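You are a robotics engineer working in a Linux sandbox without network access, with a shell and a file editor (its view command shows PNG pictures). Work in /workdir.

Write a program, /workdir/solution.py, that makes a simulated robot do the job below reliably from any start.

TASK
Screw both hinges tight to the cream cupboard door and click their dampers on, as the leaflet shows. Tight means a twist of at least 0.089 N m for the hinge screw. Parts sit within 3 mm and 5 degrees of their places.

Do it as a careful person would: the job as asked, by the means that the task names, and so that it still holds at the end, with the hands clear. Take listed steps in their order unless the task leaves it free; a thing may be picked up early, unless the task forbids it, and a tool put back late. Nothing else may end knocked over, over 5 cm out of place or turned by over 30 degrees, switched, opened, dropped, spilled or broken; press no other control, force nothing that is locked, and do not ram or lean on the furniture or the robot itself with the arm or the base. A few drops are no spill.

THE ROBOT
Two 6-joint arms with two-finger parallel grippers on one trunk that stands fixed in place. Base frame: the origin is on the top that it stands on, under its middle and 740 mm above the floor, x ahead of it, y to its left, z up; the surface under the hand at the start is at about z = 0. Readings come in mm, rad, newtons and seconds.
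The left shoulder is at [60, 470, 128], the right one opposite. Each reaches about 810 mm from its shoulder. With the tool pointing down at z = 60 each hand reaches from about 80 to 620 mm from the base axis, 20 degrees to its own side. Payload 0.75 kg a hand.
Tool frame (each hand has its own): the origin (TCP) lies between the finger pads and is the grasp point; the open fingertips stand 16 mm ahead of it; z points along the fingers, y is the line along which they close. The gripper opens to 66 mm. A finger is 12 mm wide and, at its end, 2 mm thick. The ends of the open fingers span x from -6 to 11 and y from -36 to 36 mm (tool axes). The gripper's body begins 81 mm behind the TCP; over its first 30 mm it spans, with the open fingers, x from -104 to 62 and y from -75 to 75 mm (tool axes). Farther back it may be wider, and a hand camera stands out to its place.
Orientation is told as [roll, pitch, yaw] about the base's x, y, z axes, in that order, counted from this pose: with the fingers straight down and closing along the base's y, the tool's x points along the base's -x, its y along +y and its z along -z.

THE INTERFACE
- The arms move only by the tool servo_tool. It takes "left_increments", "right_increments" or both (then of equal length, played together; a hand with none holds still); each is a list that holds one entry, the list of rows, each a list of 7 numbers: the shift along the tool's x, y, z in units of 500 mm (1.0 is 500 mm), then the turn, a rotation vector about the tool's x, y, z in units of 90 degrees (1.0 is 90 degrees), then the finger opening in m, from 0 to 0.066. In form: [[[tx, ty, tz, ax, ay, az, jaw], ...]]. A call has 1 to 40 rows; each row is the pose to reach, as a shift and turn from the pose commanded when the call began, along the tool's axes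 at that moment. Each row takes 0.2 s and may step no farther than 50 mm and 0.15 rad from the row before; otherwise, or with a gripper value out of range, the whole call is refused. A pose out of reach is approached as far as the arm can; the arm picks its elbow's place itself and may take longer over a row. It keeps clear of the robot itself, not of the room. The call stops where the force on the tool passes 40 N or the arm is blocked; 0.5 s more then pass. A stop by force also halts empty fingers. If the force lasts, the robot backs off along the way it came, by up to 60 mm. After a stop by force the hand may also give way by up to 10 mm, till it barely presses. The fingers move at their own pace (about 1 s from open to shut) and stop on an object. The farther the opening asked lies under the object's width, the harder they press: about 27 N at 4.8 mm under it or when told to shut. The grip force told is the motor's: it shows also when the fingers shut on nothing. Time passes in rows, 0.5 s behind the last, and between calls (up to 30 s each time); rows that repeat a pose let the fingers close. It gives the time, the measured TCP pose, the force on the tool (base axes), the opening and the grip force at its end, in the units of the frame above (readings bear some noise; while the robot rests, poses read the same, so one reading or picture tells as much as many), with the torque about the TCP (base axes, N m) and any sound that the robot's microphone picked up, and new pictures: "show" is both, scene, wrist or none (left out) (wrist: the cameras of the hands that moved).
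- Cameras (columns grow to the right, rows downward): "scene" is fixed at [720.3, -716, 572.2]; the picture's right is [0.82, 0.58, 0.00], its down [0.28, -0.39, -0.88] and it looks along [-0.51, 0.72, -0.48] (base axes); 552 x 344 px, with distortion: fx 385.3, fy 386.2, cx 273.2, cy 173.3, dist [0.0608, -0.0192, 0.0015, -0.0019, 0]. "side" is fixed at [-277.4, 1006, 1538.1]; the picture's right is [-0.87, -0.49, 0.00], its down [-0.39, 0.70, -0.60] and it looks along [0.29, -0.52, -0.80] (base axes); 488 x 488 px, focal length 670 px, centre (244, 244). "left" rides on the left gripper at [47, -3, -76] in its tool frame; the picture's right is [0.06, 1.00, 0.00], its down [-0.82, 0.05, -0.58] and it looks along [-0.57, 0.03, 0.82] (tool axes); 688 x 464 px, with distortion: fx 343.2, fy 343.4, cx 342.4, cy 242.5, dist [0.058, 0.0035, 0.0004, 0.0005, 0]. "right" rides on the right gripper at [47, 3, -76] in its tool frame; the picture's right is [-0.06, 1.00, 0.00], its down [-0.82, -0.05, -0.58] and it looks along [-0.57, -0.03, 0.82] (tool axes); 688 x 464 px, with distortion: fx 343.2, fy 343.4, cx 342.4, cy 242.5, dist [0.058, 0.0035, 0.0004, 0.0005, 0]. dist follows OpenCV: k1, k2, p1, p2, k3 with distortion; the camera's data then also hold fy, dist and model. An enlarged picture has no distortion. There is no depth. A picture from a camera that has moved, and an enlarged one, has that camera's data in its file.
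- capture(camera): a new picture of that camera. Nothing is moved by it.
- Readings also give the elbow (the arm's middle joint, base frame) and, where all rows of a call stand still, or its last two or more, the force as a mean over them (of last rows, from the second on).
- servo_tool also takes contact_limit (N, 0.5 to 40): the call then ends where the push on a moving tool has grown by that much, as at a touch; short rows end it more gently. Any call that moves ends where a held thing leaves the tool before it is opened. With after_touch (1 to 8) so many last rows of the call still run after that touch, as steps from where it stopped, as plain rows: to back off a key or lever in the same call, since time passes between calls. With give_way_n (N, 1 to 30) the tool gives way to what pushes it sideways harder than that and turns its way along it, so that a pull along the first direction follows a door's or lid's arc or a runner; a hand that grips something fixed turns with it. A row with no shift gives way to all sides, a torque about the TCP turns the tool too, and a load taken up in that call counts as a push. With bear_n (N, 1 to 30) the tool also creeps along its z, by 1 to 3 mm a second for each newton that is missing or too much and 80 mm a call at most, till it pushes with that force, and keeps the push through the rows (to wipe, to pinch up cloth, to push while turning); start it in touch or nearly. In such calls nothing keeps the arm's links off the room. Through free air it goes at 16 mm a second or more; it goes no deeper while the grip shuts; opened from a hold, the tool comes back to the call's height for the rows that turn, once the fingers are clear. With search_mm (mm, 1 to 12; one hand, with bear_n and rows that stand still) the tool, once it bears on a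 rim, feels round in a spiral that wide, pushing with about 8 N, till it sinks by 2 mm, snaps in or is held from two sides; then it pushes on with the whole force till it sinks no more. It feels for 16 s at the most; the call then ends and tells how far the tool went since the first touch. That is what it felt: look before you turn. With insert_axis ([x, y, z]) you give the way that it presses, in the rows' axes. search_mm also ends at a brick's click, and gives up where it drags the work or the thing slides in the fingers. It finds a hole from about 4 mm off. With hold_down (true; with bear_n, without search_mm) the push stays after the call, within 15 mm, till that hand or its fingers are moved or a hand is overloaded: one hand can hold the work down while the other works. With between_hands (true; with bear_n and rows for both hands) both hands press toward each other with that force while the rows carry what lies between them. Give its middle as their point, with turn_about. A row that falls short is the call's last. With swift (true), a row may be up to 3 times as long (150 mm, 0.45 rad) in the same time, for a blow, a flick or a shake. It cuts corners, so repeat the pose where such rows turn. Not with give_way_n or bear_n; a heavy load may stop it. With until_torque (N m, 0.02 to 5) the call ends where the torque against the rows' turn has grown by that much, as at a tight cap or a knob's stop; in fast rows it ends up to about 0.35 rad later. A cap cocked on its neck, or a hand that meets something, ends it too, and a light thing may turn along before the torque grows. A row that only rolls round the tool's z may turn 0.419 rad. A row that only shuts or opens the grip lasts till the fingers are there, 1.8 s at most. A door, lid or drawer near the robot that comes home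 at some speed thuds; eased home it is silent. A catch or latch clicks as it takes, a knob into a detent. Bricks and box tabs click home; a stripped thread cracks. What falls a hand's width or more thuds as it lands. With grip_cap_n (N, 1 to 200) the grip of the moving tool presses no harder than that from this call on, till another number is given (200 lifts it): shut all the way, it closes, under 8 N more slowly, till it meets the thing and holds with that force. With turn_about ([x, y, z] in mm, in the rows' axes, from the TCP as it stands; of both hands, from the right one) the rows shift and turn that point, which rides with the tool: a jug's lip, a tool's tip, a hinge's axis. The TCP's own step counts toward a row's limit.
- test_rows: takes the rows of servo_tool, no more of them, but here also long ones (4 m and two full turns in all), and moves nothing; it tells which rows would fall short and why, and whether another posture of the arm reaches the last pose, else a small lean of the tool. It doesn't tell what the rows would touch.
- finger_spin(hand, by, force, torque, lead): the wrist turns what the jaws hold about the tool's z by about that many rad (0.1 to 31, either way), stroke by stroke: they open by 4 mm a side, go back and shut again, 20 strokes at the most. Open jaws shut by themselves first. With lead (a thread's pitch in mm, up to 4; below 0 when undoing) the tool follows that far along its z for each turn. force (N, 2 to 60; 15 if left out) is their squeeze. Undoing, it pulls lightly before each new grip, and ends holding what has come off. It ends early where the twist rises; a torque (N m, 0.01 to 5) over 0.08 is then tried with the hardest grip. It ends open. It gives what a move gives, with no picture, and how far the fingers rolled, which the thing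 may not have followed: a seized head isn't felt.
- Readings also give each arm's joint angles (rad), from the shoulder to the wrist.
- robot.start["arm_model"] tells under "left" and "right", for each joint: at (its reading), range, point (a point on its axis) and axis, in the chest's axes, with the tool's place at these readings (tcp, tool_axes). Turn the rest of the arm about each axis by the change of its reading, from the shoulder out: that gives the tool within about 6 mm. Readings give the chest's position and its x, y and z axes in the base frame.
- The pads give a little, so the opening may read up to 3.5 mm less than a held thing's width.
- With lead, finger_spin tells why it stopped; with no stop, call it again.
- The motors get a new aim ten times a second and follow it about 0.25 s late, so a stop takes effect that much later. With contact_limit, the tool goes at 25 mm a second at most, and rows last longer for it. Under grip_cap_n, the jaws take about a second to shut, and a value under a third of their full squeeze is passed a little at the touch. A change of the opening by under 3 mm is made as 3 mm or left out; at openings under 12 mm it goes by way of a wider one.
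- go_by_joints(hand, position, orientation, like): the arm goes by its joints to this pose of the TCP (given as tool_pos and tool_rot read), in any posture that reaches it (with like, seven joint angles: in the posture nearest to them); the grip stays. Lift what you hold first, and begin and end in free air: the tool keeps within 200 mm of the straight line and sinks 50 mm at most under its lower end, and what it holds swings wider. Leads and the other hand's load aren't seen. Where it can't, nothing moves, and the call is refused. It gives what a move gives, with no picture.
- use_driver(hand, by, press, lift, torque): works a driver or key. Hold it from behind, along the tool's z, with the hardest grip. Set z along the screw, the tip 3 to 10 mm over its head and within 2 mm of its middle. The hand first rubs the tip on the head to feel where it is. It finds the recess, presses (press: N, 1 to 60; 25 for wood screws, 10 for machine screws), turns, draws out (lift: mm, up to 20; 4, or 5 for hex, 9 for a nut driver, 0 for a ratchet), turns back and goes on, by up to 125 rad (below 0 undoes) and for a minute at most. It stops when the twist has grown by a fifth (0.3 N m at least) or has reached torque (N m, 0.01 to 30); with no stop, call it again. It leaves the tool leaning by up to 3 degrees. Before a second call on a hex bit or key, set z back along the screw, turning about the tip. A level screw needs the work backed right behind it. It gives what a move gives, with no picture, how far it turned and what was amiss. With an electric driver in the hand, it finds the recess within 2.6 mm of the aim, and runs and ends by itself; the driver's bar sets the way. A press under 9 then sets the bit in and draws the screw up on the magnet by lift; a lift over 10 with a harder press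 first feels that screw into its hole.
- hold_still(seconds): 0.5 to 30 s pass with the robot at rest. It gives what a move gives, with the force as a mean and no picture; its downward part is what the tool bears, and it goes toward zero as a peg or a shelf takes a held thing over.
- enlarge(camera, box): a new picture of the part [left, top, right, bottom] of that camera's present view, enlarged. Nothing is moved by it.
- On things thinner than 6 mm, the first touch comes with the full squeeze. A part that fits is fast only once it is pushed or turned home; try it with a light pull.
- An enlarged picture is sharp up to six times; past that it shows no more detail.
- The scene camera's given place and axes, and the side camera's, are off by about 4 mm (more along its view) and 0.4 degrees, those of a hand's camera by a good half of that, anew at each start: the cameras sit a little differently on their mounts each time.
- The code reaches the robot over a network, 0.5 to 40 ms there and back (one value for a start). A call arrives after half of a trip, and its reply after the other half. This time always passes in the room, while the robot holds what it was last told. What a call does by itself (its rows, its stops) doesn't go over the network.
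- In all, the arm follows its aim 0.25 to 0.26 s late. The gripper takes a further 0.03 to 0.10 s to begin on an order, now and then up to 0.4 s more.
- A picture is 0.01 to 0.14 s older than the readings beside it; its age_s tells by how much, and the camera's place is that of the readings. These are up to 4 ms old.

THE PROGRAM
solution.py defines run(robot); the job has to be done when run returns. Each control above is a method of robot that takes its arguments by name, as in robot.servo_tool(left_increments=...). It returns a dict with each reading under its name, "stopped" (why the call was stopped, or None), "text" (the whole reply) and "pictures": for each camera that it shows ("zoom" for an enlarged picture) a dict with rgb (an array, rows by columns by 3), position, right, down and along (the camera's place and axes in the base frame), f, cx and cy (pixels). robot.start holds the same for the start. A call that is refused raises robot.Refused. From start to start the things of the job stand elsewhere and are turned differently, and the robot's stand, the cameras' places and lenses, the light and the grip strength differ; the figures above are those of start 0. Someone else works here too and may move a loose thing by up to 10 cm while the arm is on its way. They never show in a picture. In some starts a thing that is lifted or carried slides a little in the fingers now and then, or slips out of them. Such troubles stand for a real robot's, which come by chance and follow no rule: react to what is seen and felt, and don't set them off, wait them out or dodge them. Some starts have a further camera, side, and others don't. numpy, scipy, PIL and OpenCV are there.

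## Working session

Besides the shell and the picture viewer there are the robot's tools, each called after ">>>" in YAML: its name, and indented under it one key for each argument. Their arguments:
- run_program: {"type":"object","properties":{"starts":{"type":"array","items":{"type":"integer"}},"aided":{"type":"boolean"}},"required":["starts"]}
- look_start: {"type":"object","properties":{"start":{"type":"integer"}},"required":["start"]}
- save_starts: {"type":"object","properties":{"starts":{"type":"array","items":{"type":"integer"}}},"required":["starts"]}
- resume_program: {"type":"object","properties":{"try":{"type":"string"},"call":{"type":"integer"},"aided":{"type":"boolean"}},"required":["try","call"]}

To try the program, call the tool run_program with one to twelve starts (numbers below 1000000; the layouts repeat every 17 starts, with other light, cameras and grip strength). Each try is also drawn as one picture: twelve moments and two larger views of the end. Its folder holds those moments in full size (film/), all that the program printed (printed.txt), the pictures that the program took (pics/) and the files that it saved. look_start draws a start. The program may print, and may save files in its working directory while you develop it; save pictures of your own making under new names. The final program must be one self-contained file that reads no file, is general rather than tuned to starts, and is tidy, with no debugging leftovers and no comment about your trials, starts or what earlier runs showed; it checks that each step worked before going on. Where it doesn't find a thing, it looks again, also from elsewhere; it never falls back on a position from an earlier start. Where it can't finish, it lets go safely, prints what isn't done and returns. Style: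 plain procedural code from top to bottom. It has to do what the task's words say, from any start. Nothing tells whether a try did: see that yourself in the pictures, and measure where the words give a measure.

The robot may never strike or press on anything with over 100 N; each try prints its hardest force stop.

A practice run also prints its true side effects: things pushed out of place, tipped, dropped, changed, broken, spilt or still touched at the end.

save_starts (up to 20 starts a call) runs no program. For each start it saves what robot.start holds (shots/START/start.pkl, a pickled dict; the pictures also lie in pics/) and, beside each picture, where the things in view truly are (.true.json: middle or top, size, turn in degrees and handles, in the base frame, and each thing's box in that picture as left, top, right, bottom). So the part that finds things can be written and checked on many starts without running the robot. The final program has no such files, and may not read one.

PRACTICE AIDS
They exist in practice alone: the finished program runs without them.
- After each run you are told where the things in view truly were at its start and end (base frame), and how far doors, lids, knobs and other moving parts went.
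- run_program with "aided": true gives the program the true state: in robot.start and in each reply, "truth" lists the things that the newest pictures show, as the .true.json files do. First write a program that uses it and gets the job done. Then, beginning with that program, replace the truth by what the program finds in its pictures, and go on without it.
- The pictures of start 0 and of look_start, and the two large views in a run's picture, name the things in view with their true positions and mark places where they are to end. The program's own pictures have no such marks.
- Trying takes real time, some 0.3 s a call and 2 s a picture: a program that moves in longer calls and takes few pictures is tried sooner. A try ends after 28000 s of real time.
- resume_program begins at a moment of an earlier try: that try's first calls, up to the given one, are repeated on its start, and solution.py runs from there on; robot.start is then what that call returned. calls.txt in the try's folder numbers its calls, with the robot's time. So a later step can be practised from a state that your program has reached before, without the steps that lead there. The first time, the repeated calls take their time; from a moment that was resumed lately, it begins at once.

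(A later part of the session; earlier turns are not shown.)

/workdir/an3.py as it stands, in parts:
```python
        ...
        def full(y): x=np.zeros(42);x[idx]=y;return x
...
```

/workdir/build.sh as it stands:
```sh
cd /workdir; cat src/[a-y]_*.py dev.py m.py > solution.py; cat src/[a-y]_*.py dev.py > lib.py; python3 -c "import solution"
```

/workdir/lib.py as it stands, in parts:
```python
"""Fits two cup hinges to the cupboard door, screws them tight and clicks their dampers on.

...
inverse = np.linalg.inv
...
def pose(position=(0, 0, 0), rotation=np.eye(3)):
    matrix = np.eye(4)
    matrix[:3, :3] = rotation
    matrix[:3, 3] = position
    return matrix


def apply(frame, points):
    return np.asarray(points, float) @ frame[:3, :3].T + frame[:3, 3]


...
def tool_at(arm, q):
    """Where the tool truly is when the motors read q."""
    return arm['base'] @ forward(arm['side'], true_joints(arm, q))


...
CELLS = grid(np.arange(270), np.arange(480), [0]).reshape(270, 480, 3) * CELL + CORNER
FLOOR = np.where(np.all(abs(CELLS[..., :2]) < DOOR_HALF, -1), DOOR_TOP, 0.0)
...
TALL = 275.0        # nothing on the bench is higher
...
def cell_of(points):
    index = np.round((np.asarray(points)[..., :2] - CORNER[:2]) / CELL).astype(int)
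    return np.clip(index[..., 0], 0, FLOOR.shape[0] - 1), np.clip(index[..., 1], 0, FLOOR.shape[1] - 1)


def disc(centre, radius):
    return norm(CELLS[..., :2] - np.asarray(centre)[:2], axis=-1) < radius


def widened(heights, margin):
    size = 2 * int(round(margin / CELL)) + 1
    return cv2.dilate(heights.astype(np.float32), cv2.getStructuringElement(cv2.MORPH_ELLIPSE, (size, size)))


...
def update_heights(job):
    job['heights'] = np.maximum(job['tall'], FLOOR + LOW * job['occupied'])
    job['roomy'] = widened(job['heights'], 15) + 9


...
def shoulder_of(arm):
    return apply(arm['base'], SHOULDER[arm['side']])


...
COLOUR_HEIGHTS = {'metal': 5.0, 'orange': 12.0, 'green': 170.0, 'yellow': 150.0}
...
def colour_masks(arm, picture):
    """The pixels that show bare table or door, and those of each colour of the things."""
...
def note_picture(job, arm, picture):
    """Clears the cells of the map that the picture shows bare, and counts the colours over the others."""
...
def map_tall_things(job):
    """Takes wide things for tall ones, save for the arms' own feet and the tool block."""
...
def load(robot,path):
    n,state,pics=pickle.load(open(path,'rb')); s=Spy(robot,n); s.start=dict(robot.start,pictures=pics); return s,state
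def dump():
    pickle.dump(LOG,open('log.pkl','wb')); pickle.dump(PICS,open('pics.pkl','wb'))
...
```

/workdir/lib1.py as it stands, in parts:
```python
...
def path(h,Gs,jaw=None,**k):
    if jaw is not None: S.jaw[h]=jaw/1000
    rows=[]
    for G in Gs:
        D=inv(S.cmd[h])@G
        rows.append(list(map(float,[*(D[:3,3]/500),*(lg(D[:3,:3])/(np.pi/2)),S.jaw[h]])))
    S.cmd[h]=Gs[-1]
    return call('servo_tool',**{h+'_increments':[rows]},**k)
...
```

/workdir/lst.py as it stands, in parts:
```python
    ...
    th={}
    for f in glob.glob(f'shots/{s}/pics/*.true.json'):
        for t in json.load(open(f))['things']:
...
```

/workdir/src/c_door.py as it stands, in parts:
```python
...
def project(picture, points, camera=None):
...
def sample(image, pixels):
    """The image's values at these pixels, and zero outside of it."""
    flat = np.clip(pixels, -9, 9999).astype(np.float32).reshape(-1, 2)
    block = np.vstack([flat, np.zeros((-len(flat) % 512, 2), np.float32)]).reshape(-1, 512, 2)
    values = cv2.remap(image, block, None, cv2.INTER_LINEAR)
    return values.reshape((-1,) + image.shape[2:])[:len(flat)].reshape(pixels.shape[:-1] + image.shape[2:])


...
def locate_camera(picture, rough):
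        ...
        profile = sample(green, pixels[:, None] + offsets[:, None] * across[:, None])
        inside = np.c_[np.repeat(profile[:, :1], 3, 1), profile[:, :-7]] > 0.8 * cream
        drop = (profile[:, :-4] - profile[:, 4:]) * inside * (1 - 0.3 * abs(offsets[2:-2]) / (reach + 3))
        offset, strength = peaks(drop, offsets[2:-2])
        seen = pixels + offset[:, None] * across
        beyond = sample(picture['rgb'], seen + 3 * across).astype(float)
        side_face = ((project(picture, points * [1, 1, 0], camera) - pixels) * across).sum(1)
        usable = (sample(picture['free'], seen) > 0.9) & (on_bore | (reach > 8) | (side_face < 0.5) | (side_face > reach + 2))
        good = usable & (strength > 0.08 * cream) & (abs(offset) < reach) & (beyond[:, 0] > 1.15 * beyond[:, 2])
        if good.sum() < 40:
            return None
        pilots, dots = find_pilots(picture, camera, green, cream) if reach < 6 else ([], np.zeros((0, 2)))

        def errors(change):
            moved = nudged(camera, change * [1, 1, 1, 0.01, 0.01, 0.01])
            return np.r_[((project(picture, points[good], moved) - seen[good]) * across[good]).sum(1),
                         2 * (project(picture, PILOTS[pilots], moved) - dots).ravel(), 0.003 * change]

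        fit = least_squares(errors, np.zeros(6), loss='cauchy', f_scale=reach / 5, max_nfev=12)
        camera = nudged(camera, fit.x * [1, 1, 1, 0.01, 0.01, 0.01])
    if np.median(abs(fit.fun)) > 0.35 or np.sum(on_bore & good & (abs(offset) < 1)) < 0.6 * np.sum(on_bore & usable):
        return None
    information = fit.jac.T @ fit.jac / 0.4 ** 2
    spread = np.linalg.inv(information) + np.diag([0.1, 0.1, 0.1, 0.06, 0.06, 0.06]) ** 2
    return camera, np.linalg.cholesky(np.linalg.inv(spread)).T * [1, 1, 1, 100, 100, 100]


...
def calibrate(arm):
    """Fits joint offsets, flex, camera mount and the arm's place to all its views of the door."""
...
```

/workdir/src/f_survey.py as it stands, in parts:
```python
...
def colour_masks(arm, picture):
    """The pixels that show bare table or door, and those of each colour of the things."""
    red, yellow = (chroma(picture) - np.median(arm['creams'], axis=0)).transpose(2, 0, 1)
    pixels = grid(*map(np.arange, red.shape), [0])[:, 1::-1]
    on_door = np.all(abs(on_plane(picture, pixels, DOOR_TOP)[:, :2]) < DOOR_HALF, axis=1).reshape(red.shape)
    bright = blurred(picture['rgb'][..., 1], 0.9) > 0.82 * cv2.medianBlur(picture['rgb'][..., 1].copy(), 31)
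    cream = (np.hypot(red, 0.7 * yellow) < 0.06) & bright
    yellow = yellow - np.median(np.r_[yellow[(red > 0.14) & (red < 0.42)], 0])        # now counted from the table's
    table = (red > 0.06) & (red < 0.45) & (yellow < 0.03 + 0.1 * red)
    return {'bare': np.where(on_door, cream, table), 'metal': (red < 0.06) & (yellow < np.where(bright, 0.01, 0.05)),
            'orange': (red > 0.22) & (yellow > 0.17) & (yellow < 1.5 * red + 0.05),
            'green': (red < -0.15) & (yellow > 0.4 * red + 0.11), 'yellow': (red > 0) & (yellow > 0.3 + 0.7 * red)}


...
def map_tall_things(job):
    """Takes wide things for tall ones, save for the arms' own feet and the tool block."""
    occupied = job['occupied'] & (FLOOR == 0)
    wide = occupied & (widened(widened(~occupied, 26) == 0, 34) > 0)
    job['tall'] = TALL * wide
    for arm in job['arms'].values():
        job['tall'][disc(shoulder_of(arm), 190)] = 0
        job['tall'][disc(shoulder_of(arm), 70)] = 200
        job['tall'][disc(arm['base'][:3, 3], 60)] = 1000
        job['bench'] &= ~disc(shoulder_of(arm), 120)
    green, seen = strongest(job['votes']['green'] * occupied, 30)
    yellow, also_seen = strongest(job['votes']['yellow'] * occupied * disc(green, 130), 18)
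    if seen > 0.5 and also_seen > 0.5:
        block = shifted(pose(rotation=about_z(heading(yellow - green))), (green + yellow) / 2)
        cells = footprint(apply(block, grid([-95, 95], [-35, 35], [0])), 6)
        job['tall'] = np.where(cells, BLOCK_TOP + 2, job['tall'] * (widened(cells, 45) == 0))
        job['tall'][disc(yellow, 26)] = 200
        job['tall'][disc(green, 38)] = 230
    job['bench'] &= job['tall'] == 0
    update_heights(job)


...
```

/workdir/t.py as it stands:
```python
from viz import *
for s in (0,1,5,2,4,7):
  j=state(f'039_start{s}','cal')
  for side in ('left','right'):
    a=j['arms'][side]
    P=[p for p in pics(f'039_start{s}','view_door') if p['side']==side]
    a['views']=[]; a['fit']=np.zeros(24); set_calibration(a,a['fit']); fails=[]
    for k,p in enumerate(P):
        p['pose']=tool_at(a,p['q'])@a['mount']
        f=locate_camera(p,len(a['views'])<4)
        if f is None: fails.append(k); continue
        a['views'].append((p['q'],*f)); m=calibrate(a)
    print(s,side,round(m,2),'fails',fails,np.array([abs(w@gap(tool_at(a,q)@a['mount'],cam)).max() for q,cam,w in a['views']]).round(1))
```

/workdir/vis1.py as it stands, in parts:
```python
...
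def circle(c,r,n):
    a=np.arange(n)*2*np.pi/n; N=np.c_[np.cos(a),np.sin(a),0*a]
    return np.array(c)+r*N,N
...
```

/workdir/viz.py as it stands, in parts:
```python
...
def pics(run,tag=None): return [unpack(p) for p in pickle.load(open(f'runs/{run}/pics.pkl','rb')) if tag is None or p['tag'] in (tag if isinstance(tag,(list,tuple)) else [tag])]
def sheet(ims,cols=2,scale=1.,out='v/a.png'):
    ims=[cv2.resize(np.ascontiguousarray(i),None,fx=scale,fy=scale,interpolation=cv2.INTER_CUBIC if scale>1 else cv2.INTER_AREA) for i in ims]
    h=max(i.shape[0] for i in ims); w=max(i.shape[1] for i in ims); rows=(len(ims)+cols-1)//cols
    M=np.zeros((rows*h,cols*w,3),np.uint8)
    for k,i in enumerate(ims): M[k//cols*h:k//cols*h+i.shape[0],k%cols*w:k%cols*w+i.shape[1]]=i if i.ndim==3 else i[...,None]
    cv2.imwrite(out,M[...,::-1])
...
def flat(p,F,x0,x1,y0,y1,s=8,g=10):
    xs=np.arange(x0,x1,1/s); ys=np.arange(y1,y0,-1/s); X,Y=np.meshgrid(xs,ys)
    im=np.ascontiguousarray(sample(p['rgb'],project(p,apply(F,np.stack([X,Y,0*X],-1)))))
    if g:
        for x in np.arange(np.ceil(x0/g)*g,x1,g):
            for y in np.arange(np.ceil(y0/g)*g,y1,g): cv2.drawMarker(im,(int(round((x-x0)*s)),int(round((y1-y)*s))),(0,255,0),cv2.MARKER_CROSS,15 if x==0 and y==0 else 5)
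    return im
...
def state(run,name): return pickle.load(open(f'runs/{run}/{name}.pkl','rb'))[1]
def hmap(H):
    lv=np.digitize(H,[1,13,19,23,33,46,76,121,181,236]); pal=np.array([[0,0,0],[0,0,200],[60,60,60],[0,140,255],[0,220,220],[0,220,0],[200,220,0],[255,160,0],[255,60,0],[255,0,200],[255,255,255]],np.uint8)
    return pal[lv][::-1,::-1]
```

View /workdir/v/a.png

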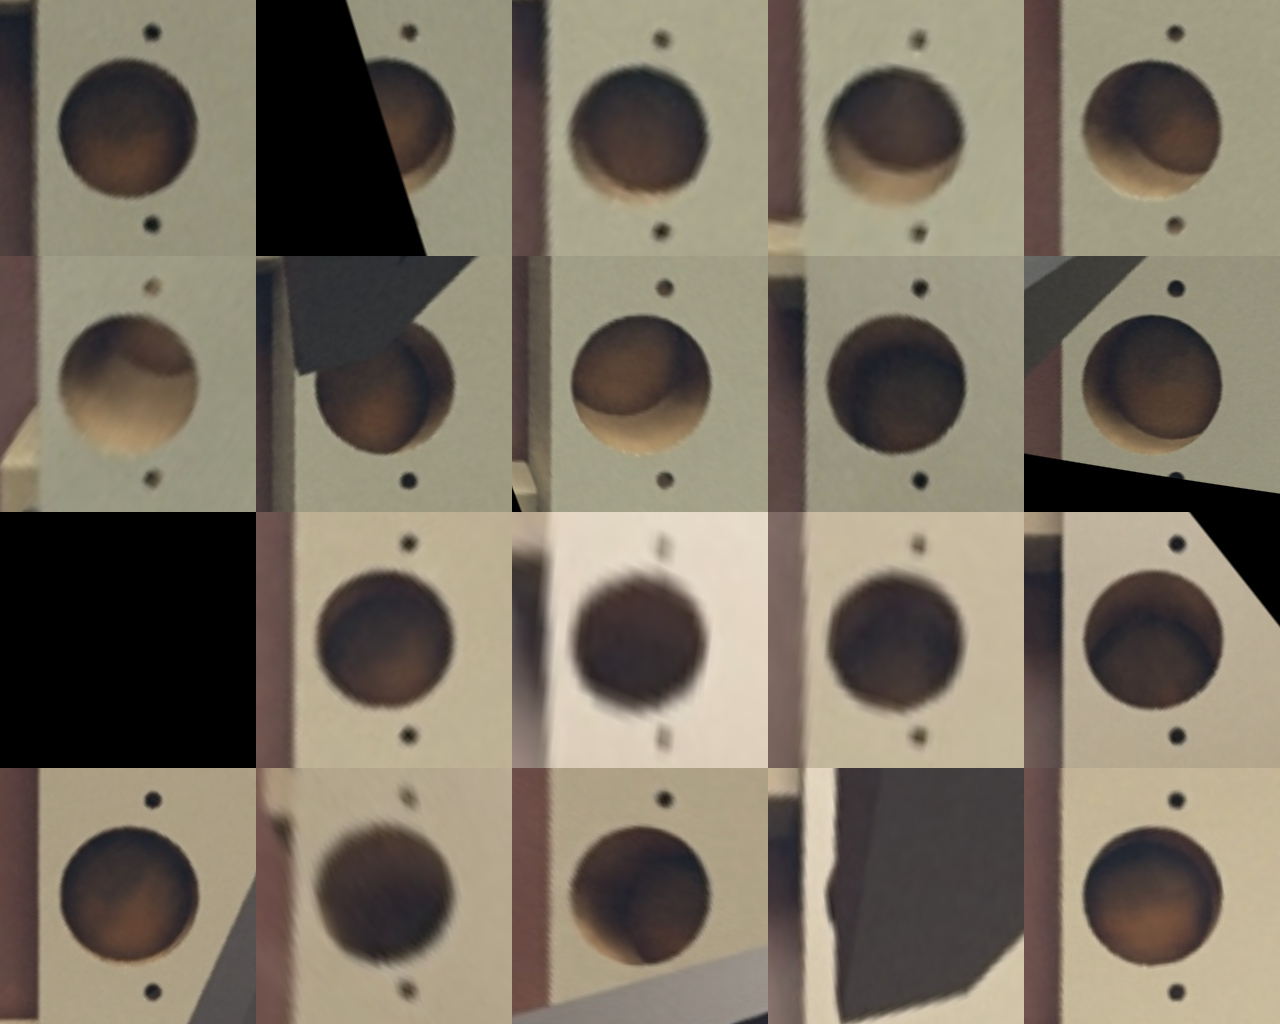

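```bash
cd /workdir && python3 - <<'E'
s=open('src/c_door.py').read()
s=s.replace("& (beyond[:, 0] > 1.15 * beyond[:, 2])\n","& (on_bore | (beyond[:, 0] > 1.15 * beyond[:, 2]))\n")
s=s.replace("< 0.6 * np.sum(on_bore & usable)","< 0.4 * np.sum(on_bore & usable)")
open('src/c_door.py','w').write(s)
E
sh build.sh; python3 t.py
```

```text
0 left 0.55 fails [] [ 0.8  1.4  1.  24.8  3.   1.6  1.3  0.9  1.6  0.8  0.9  0.7  1.4  1.3  0.9]
0 right 0.61 fails [9] [ 4.7  1.2 18.9  1.6  0.9  1.5  2.7  0.9  1.   0.9  2.   1.6  1.7  0.9  0.8]
1 left 0.62 fails [] [2.  1.  1.6 2.5 1.6 2.6 1.6 0.8 1.5 1.6 4.2 1.3 1.5 2.8 1.2]
1 right 0.54 fails [] [2.4 1.6 1.5 1.7 0.9 0.8 2.6 1.1 1.9 2.2 0.6 1.5 1.8 1.9 1.4]
5 left 0.74 fails [] [1.6 3.2 2.6 3.1 2.  0.8 2.6 7.8 4.3 2.3 1.3 1.4 3.9 1.5 2.  2.2]
5 right 0.5 fails [] [1.6 1.4 1.4 0.9 1.3 1.4 0.8 1.4 0.7 0.9 1.8 1.3 1.  0.9 1.3]
2 left 0.65 fails [] [2.8 2.2 1.3 0.8 1.1 2.8 1.2 1.3 1.8 1.  2.7 1.8 1.1 1.4 2.9]
2 right 0.55 fails [] [0.9 2.3 2.1 1.  1.4 1.3 1.4 1.3 2.3 0.8 0.8 0.8 0.8 1.2 1.1]
4 left 0.48 fails [] [1.2 0.9 0.6 1.4 1.  2.3 0.7 1.1 1.8 1.  0.5 1.  1.9 1.5 1. ]
4 right 0.6 fails [9] [2.1 1.9 1.2 1.6 1.9 2.6 1.1 1.3 0.9 1.1 0.9 1.6 0.8 1.9]
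7 left 0.5 fails [] [1.1 1.5 1.  1.8 1.4 0.9 1.1 1.8 0.9 2.8 1.3 1.2 0.9 0.8 1.6]
7 right 0.61 fails [] [4.3 1.1 0.7 1.9 1.4 4.2 1.2 1.3 3.1 2.3 0.8 1.5 2.4 1.5 1.1]
```

```bash
cd /workdir && cat >> viz.py <<'E'
import json,glob
def truths(s):
    th={}
    for f in glob.glob(f'shots/{s}/pics/*.true.json'):
        for t in json.load(open(f))['things']: th[(t['name'],tuple(t['centre']))]=t
    T=list(th.values()); d=[t for t in T if t['name']=='cupboard door'][0]['centre']
    for t in T: t['p']=np.array(t['centre'])-[d[0],d[1],0]
    return T,d
def replay(run):
    j=state(run,'cal')
    for a in j['arms'].values(): calibrate(a)
    j.update(tall=np.full(FLOOR.shape, TALL), occupied=np.ones(FLOOR.shape, bool), sightings=np.zeros(FLOOR.shape),votes={colour: np.zeros(FLOOR.shape) for colour in COLOUR_HEIGHTS})
    left, right = j['arms'].values()
    ahead, aside, _ = np.moveaxis(apply(inverse(left['base']), CELLS), -1, 0)
    j['bench'] = ((ahead > 30) & (ahead < 720) & (abs(aside) < 620) & (disc(shoulder_of(left), 680) | disc(shoulder_of(right), 680) | (FLOOR > 0)))
    for p in pics(run,'survey'):
        a=j['arms'][p['side']]; p['pose']=tool_at(a,p['q'])@a['mount']; note_picture(j,a,p)
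    map_tall_things(j); return j
def vmap(j,T=()):
    im=hmap(j['heights'])[::-1,::-1]//2
    m=j['votes']['metal']*j['occupied']; o=j['votes']['orange']*j['occupied']
    im[m>0]=(200,200,0); im[m>1]=(255,255,255); im[o>0]=(255,0,0); im[~j['bench']]//=2
    im=np.ascontiguousarray(im)
    for t in T:
        if t['name']=='hinge screw': cv2.circle(im,tuple(int(v) for v in cell_of(t['p'])[::-1]),8,(0,255,0),1)
    return im[::-1,::-1]
E
cat > t.py <<'E'
from viz import *
ims=[]
for s in (0,1,2,4,5,7):
    j=replay(f'039_start{s}'); ims.append(vmap(j,truths(s)[0])[40:,20:-20])
sheet(ims,2,1.8)
E
python3 t.py
cat > t2.py <<'E'
from viz import *
import os
for s in range(17):
    k=[n for n in (s,s+102,s+85) if os.path.exists(f'shots/{n}')]
    T,d=truths(k[0]); print(s,k,d[:2],end=' ')
    for name in ('cup hinge','hinge damper','hinge screw'):
        print('|',*[f"({t['centre'][0]:.0f},{t['centre'][1]:.0f},{t['centre'][2]:.0f} y{t['yaw']:.0f} t{t.get('tilt',0)})" for t in T if t['name']==name],end=' ')
    print()
E
python3 t2.py
```

```text
0 [0, 102] [430.0, 80.0] | (133,316,11 y-147 t12) (365,456,11 y85 t12) | (604,325,9 y45 t0) (415,317,9 y52 t0) | (131,-233,4 y65 t80) (177,-354,3 y-100 t80) (259,43,3 y24 t80) 
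1 [1, 103] [430.0, -20.0] | (264,358,15 y-117 t0) (152,-45,11 y-5 t12) | (560,271,9 y54 t0) (388,436,9 y-35 t0) | (192,-305,3 y-22 t80) (318,-244,3 y6 t80) (207,-244,3 y-126 t80) (137,-145,3 y-65 t80) 
2 [2, 104] [430.0, -20.0] | (214,290,15 y109 t0) (443,388,11 y108 t12) | (408,202,9 y-174 t0) (186,37,9 y-37 t0) | (188,-405,3 y-177 t80) (412,-506,3 y8 t80) 
3 [105] [430.0, -70.0] | (607,213,11 y86 t12) (278,274,15 y-80 t0) | (164,-66,9 y170 t0) (423,265,9 y70 t0) | (394,-545,3 y-73 t80) (307,-385,3 y-79 t80) (91,-150,3 y-122 t80) 
4 [4, 106] [430.0, -20.0] | (333,342,11 y69 t12) (261,223,15 y72 t0) | (503,262,9 y-50 t0) (393,233,9 y-41 t0) | (156,-214,3 y-104 t80) 
5 [5, 107] [430.0, -20.0] | (213,296,11 y169 t12) (134,137,11 y73 t12) | (425,251,9 y12 t0) (524,212,9 y-145 t0) | (196,-422,3 y-104 t80) (270,-429,3 y-54 t80) 
6 [6, 108] [430.0, 30.0] | (524,346,11 y-81 t12) (234,77,11 y119 t12) | (221,215,9 y54 t0) (490,447,9 y102 t0) | (215,-134,3 y-92 t80) (284,-38,4 y-102 t80) (177,-38,4 y-159 t80) (89,-168,3 y180 t80) 
7 [7, 109] [430.0, -20.0] | (402,313,11 y87 t12) (231,185,11 y29 t12) | (620,364,9 y138 t0) (551,219,9 y-26 t0) | (415,-276,3 y-28 t80) (182,-92,3 y-19 t80) (123,-162,3 y-157 t80) 
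8 [8, 110] [430.0, -20.0] | (270,455,11 y-154 t12) (183,222,11 y-106 t12) | (410,414,9 y142 t0) (200,60,9 y-13 t0) | (132,-141,3 y-162 t80) (139,-82,3 y175 t80) 
9 [9, 111] [430.0, -20.0] | (268,404,11 y38 t12) (288,233,15 y-73 t0) | (504,348,9 y18 t0) (411,225,9 y0 t0) | (143,-173,3 y77 t80) (313,-326,3 y-57 t80) 
10 [10, 112] [430.0, -20.0] | (611,331,11 y-79 t12) (182,23,11 y-176 t12) | (323,263,9 y161 t0) (420,224,9 y-57 t0) | (315,-264,3 y164 t80) 
11 [11, 113] [430.0, 30.0] | (288,452,15 y-13 t0) (202,34,11 y-102 t12) | (160,130,9 y73 t0) (390,413,9 y106 t0) | (177,-87,3 y152 t80) (207,-152,3 y177 t80) (328,-209,3 y-20 t80) 
12 [12, 114] [430.0, -20.0] | (277,386,15 y-18 t0) (412,292,11 y72 t12) | (171,113,9 y101 t0) (637,281,9 y-37 t0) | 
13 [13, 115] [430.0, -20.0] | (171,238,11 y-168 t12) (468,199,11 y90 t12) | (522,326,9 y60 t0) (473,453,9 y-80 t0) | (132,-362,3 y173 t80) (161,-215,3 y-144 t80) (374,-273,3 y-126 t80) (315,-367,3 y-73 t80) 
14 [14, 116] [430.0, -70.0] | (253,414,11 y107 t12) (352,266,11 y166 t12) | (465,296,9 y96 t0) (210,102,9 y-85 t0) | (138,-99,3 y-109 t80) (314,-313,3 y-125 t80) (233,-42,3 y83 t80) (214,-94,3 y-8 t80) 
15 [15, 117, 100] [430.0, -20.0] | (407,282,11 y-87 t12) (283,406,15 y-41 t0) | (534,288,9 y-148 t0) (98,88,9 y158 t0) | 
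16 [16, 118, 101] [430.0, -20.0] | (238,321,15 y79 t0) (419,385,11 y-116 t12) | (505,218,9 y7 t0) (127,76,9 y87 t0) | (166,-133,3 y-178 t80) (145,-90,3 y-113 t80) (285,-199,9 y-177 t38) (227,-191,3 y43 t80) 
```

View /workdir/v/a.png

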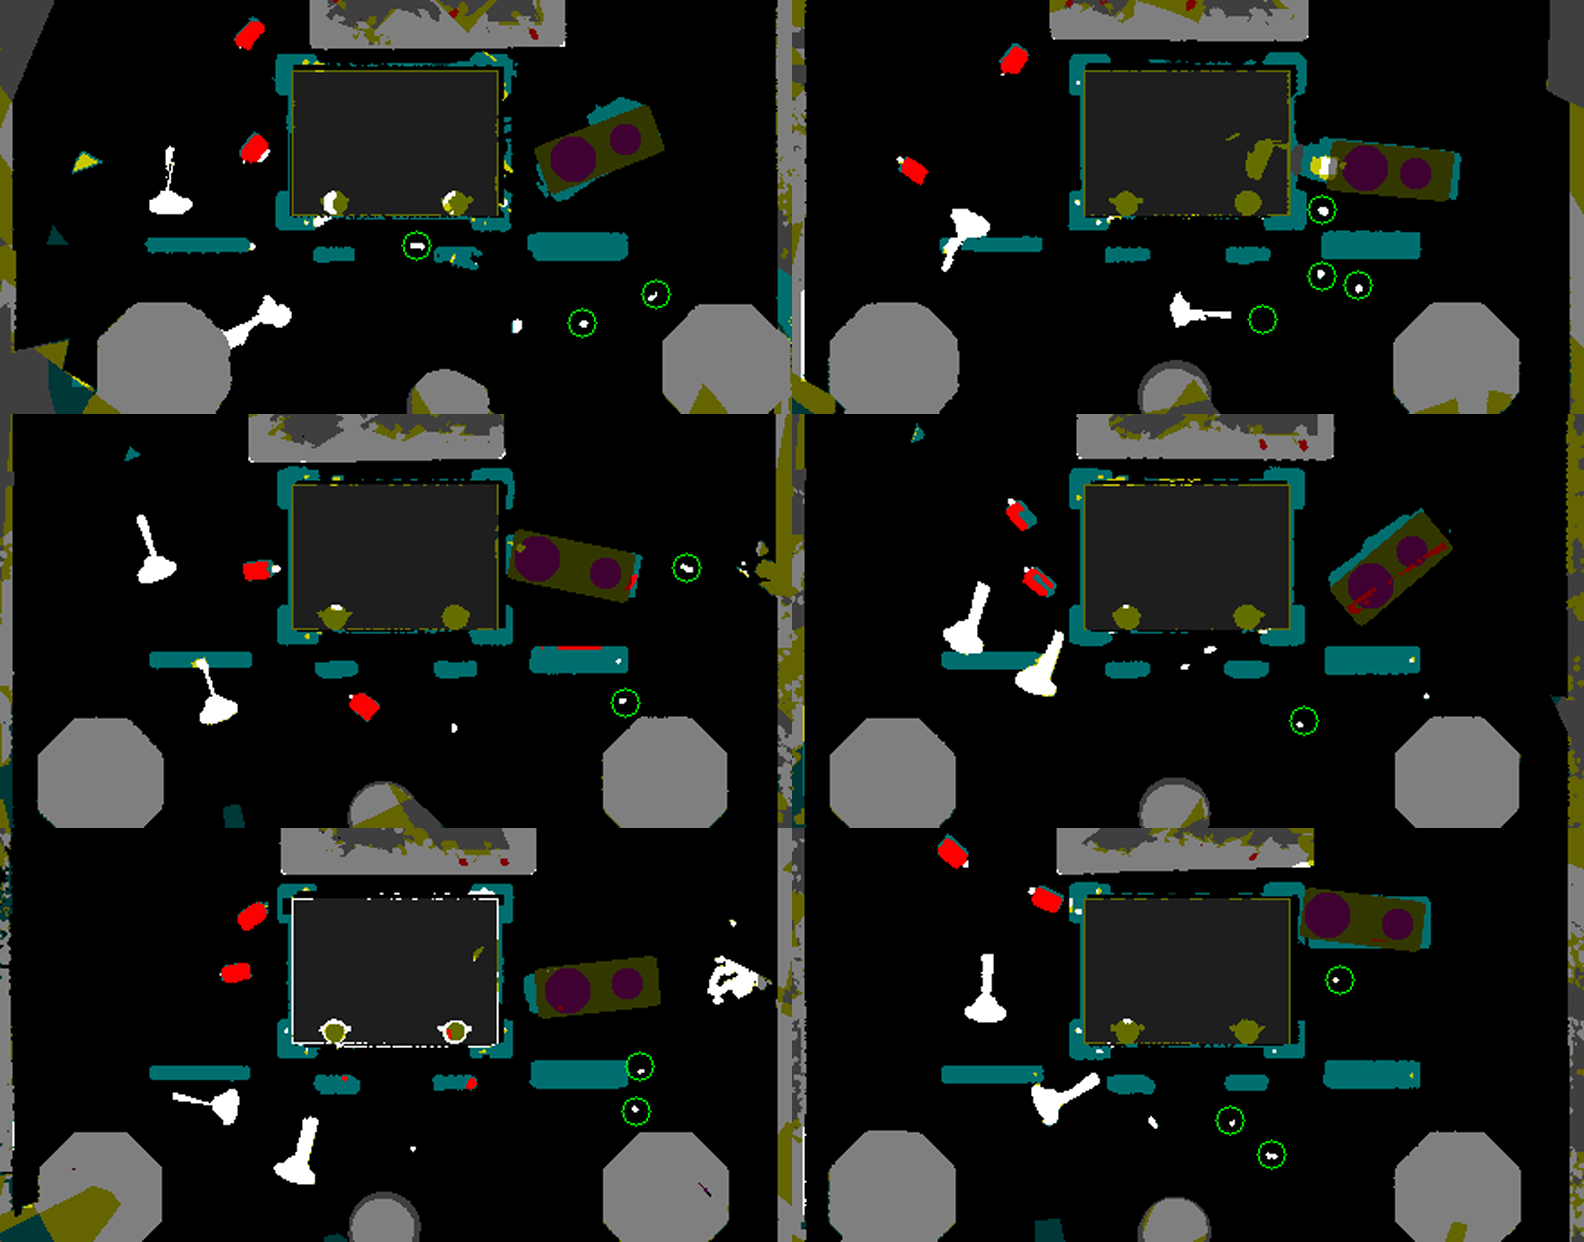

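```bash
cd /workdir && cat > t.py <<'E'
from viz import *
ims=[]
for s,ks in ((1,(0,1,2,3)),(5,(0,1)),(4,(0,)),(2,(0,))):
    j=state(f'039_start{s}','cal'); P=pics(f'039_start{s}','survey')
    for a in j['arms'].values(): calibrate(a)
    T=[t for t in truths(s)[0] if t['name']=='hinge screw']
    for k in ks:
        row=[]
        for p in P:
            a=j['arms'][p['side']]; p['pose']=tool_at(a,p['q'])@a['mount']
            c=T[k]['p']
            if sample(p['free'],project(p,c[None]))[0]>0.9 and (c-p['pose'][:3,3])@p['pose'][:3,2]>40:
                m=colour_masks(a,p); v=(np.dstack([m['metal'],m['bare'],m['bare']*0])*200).astype(np.uint8)
                row.append(np.hstack([flat(p,pose(c),-25,25,-25,25,2.4,0),flat(dict(p,rgb=v),pose(c),-25,25,-25,25,2.4,0)]))
        ims+=(row+[np.zeros((10,10,3),np.uint8)]*6)[:6]
sheet(ims,6)
E
python3 t.py
```

```text
(no output)
```

View /workdir/v/a.png

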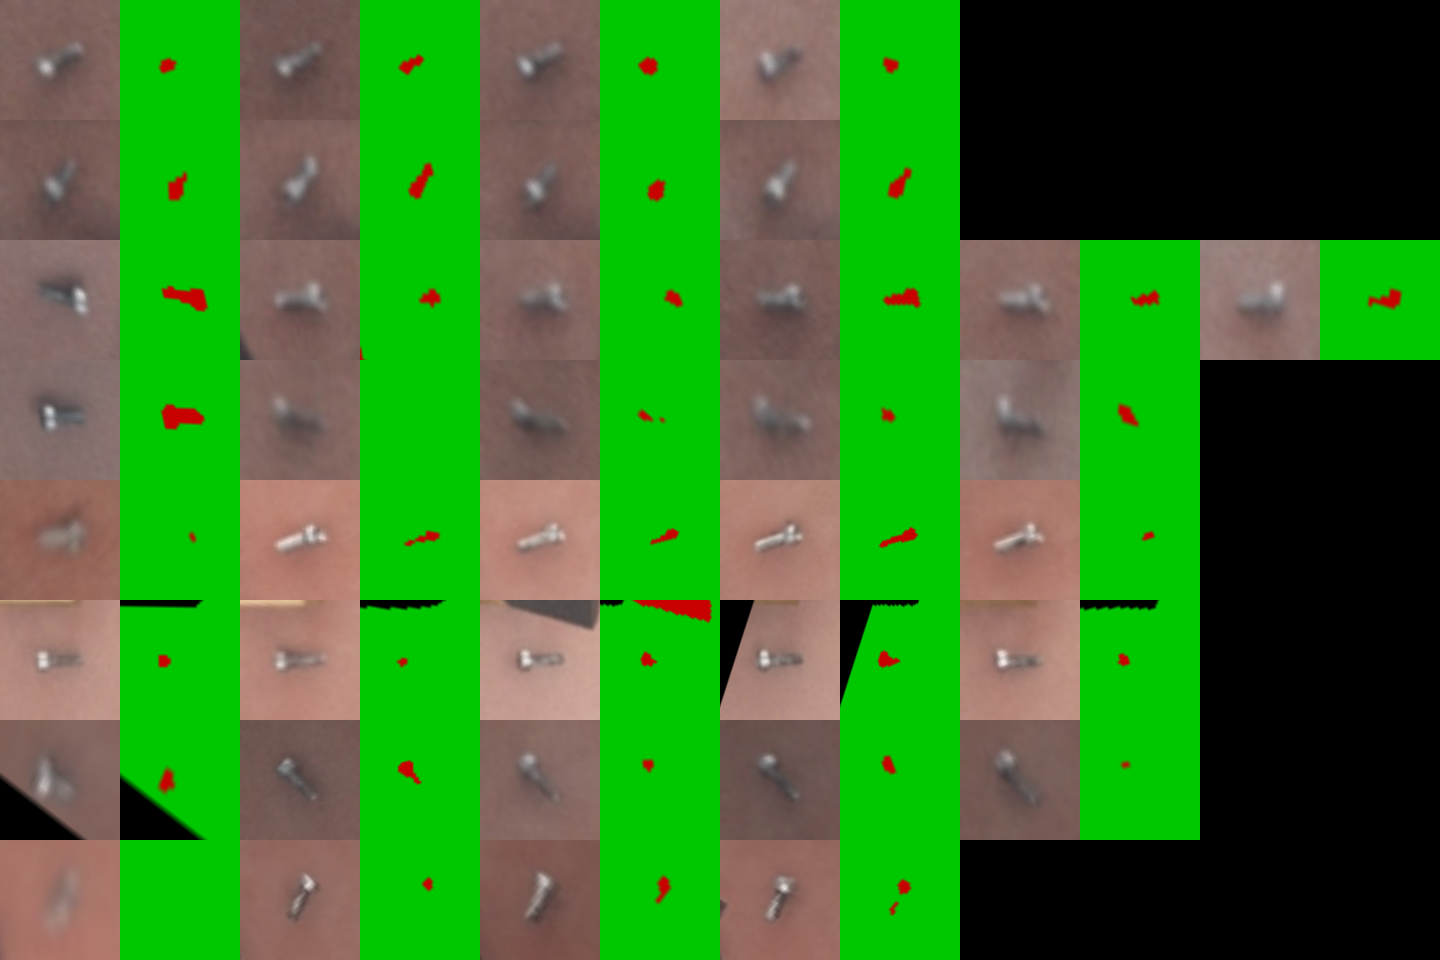

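```bash
cd /workdir && python3 - <<'E'
s=open('src/f_survey.py').read()
a=s.index("    yellow = yellow - np.median"); b=s.index("            'orange'")
s=s[:a]+'''    yellow = yellow - np.median(np.r_[yellow[(red > 0.14) & (red < 0.42)], 0])        # now counted from the table's
    grey = red < np.maximum(cv2.medianBlur(np.clip(500 * red, 0, 255).astype(np.uint8), 31) / 500 - 0.05, 0.06)
    return {'bare': np.where(on_door, cream, ~grey & (red < 0.45) & (yellow < 0.03 + 0.1 * red)),
            'metal': grey & (red < 0.2) & (yellow < np.where(bright & on_door, 0.01, 0.04)),
'''+s[b:]
open('src/f_survey.py','w').write(s)
E
sh build.sh; cat > t.py <<'E'
from viz import *
ims=[]
for s in (0,1,2,4,5,7):
    j=replay(f'039_start{s}'); pickle.dump(j,open(f'/tmp/j{s}.pkl','wb')); ims.append(vmap(j,truths(s)[0])[40:,20:-20])
sheet(ims,2,1.8)
E
python3 t.py
```

```text
(no output)
```

View /workdir/v/a.png

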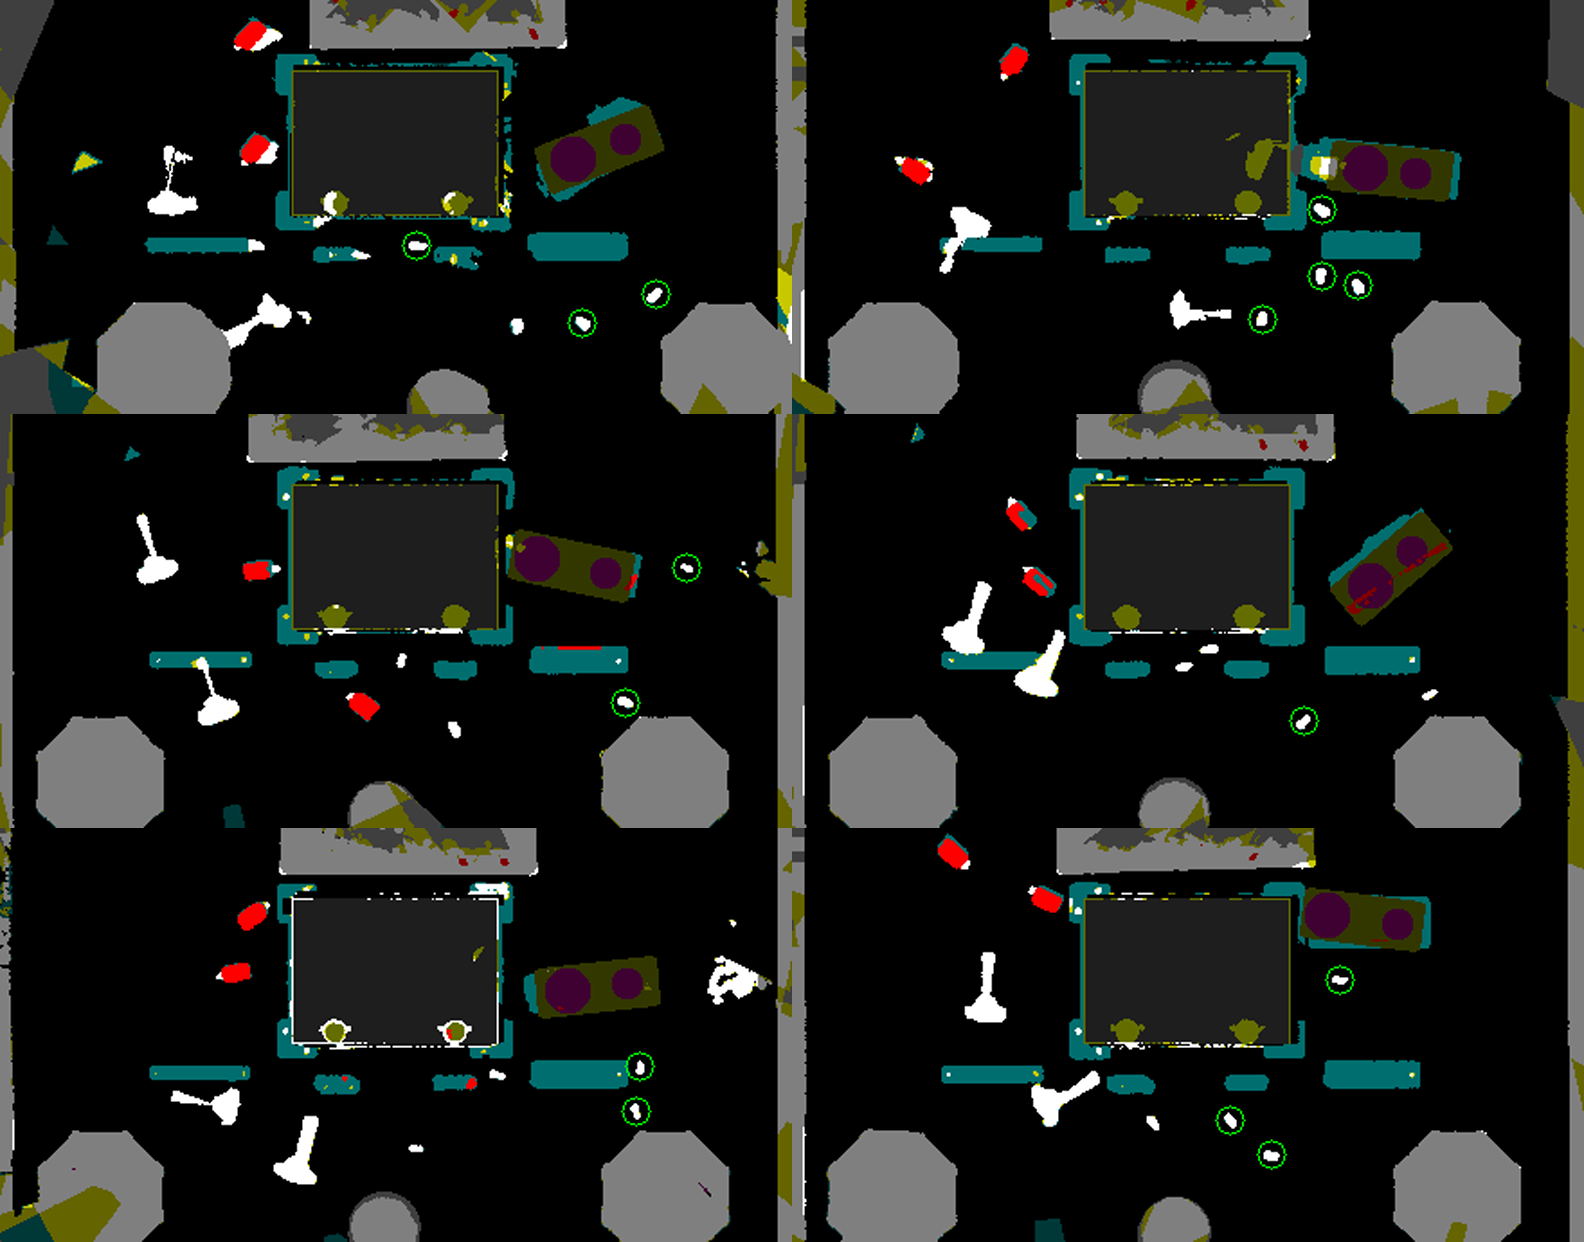

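```bash
cd /workdir && python3 - <<'E'
s=open('src/f_survey.py').read()
s=s.replace("widened(widened(~occupied, 26) == 0, 34)","widened(widened(~occupied, 36) == 0, 48)")
open('src/f_survey.py','w').write(s)
E
sh build.sh; cat > t.py <<'E'
from viz import *
import os
for r in ('033_start6','034_start6','035_start6','036_start6','037_start6'):
    if os.path.exists(f'runs/{r}/pics.pkl'): print(r,[(p['tag'],p['n']) for p in pics(r)])
for s in range(17):
    k=[n for n in (s,s+102,s+85) if os.path.exists(f'shots/{n}')]
    for n in k[:2]:
        T,d=truths(n); print(s,n,d[1],*[f"{t['name'][:8]}({t['centre'][0]:.0f},{t['centre'][1]:.0f},{t['centre'][2]:.0f} y{t['yaw']:.0f} {t['size']})" for t in T if t['name'][:4] in ('elec','way ','tool')],pickle.load(open(f'shots/{n}/start.pkl','rb'))['pictures']['scene']['position'])
E
python3 t.py
```

```text
033_start6 [('h', 334), ('h', 336), ('h', 344), ('h', 346), ('h', 352), ('h', 354), ('h', 360), ('h', 362), ('h', 367), ('h', 369), ('h', 371), ('h', 373), ('h', 375), ('h', 377), ('h', 379), ('h', 381), ('h', 383), ('h', 385), ('h', 387)]
034_start6 [('h', 389), ('d', 394), ('d', 397), ('d', 399), ('d', 401), ('d', 403), ('d', 405), ('d', 407), ('d', 411)]
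035_start6 [('d', 393), ('d', 396), ('d', 399), ('d', 401), ('d', 404), ('h', 406)]
036_start6 [('i', 415), ('i', 418), ('i', 425), ('i', 427), ('i', 429), ('e', 434)]
037_start6 [('s', 436), ('s', 452), ('r', 453)]Traceback (most recent call last):
  File "/workdir/t.py", line 8, in <module>
    T,d=truths(n); print(s,n,d[1],*[f"{t['name'][:8]}({t['centre'][0]:.0f},{t['centre'][1]:.0f},{t['centre'][2]:.0f} y{t['yaw']:.0f} {t['size']})" for t in T if t['name'][:4] in ('elec','way ','tool')],pickle.load(open(f'shots/{n}/start.pkl','rb'))['pictures']['scene']['position'])
                                                                                                                       ~^^^^^^^
KeyError: 'yaw'
```

```bash
cd /workdir && cat > t.py <<'E'
from viz import *
import os
for s in range(17):
    k=[n for n in (s,s+102,s+85) if os.path.exists(f'shots/{n}')]
    for n in k[:1]:
        T,d=truths(n); print(s,n,d[1],*[f"{t['name'][:8]}({t['centre'][0]:.0f},{t['centre'][1]:.0f},{t['centre'][2]:.0f} y{t.get('yaw')} {t.get('size')})" for t in T if t['name'][:4] in ('elec','way ','tool')],pickle.load(open(f'shots/{n}/start.pkl','rb'))['pictures']['scene']['position'])
A=pics('034_start6'); B=pics('035_start6'); C=pics('036_start6')
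sheet([cv2.resize(p['rgb'],(688,464)) for p in [A[1],A[3],A[5],A[7],B[1],B[3],B[4],B[5],C[2]]],3,0.75)
E
python3 t.py
```

```text
0 0 80.0 electric(390,-229,159 y-57.0 [42.0, 42.0, 134.0]) way bar (387,-231,108 yNone None) tool blo(414,-264,35 y-58.0 [190.0, 70.0, 70.0]) [ 720.3 -716.   572.2]
1 1 -20.0 electric(386,-332,159 y-96.0 [42.0, 42.0, 134.0]) way bar (382,-332,108 yNone None) electric(387,-333,55 yNone None) tool blo(383,-375,35 y-96.0 [190.0, 70.0, 70.0]) [-336.5 -544.7  405.5]
2 2 -20.0 electric(421,-286,159 y-101.0 [42.0, 42.0, 134.0]) way bar (417,-285,108 yNone None) electric(422,-286,55 yNone None) tool blo(415,-328,35 y-101.0 [190.0, 70.0, 70.0]) [ -35.8 -666.1  901.6]
3 105 -70.0 electric(395,-353,159 y-70.0 [42.0, 42.0, 134.0]) way bar (391,-355,108 yNone None) electric(396,-353,55 yNone None) tool blo(411,-393,35 y-70.0 [190.0, 70.0, 70.0]) [ -94.7   69.9 1121.9]
4 4 -20.0 electric(390,-324,159 y-54.0 [42.0, 42.0, 134.0]) way bar (386,-327,108 yNone None) electric(390,-324,55 yNone None) tool blo(416,-359,35 y-54.0 [190.0, 70.0, 70.0]) [104.1 906.  380.6]
5 5 -20.0 electric(396,-319,159 y-82.0 [42.0, 42.0, 134.0]) way bar (392,-320,108 yNone None) electric(397,-319,55 yNone None) tool blo(403,-361,35 y-82.0 [190.0, 70.0, 70.0]) [ 904.3 -381.3  685.3]
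6 6 30.0 electric(466,-263,159 y-100.0 [42.0, 42.0, 134.0]) way bar (462,-262,108 yNone None) tool blo(460,-306,35 y-100.0 [190.0, 70.0, 70.0]) [-137.4  619.4  809. ]
7 7 -20.0 electric(504,-284,159 y-91.0 [42.0, 42.0, 134.0]) way bar (499,-285,108 yNone None) electric(505,-285,55 yNone None) tool blo(504,-327,35 y-91.0 [190.0, 70.0, 70.0]) [ 673.5 -772.5  512.7]
8 8 -20.0 electric(470,-308,159 y-125.0 [42.0, 42.0, 134.0]) way bar (466,-306,108 yNone None) electric(470,-309,55 yNone None) tool blo(446,-344,35 y-125.0 [190.0, 70.0, 70.0]) [1116.1  426.9  579.5]
9 9 -20.0 electric(412,-288,159 y-62.0 [42.0, 42.0, 134.0]) way bar (408,-290,108 yNone None) electric(413,-287,55 yNone None) tool blo(434,-325,35 y-62.0 [190.0, 70.0, 70.0]) [-77.3 823.1 510.7]
10 10 -20.0 electric(461,-321,159 y-124.0 [42.0, 42.0, 134.0]) way bar (457,-319,108 yNone None) electric(462,-322,55 yNone None) tool blo(438,-357,35 y-125.0 [190.0, 70.0, 70.0]) [-332.8 1393.  1109.7]
11 11 30.0 electric(448,-250,159 y-101.0 [42.0, 42.0, 134.0]) way bar (444,-249,108 yNone None) tool blo(441,-292,35 y-101.0 [190.0, 70.0, 70.0]) [ 165.5 -374.4  914.4]
12 12 -20.0 electric(491,-315,159 y-108.0 [42.0, 42.0, 134.0]) way bar (486,-313,108 yNone None) electric(491,-315,55 yNone None) tool blo(478,-356,35 y-108.0 [190.0, 70.0, 70.0]) [-370.  -584.6 1175. ]
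13 13 -20.0 electric(501,-276,159 y-112.0 [42.0, 42.0, 134.0]) way bar (497,-275,108 yNone None) electric(502,-277,55 yNone None) tool blo(486,-316,35 y-112.0 [190.0, 70.0, 70.0]) [ 562.9 -832.7  440.4]
14 14 -70.0 electric(415,-404,159 y-110.0 [42.0, 42.0, 134.0]) way bar (410,-403,108 yNone None) tool blo(401,-445,35 y-110.0 [190.0, 70.0, 70.0]) [ 124.3 -464.6  959.7]
15 15 -20.0 electric(490,-330,159 y-120.0 [42.0, 42.0, 134.0]) way bar (486,-327,108 yNone None) electric(491,-330,55 yNone None) tool blo(470,-367,35 y-120.0 [190.0, 70.0, 70.0]) [  58.1  201.4 1098.2]
16 16 -20.0 electric(382,-319,159 y-81.0 [42.0, 42.0, 134.0]) way bar (377,-320,108 yNone None) electric(383,-320,55 yNone None) tool blo(389,-362,35 y-81.0 [190.0, 70.0, 70.0]) [-13.  718.7 833.7]
```

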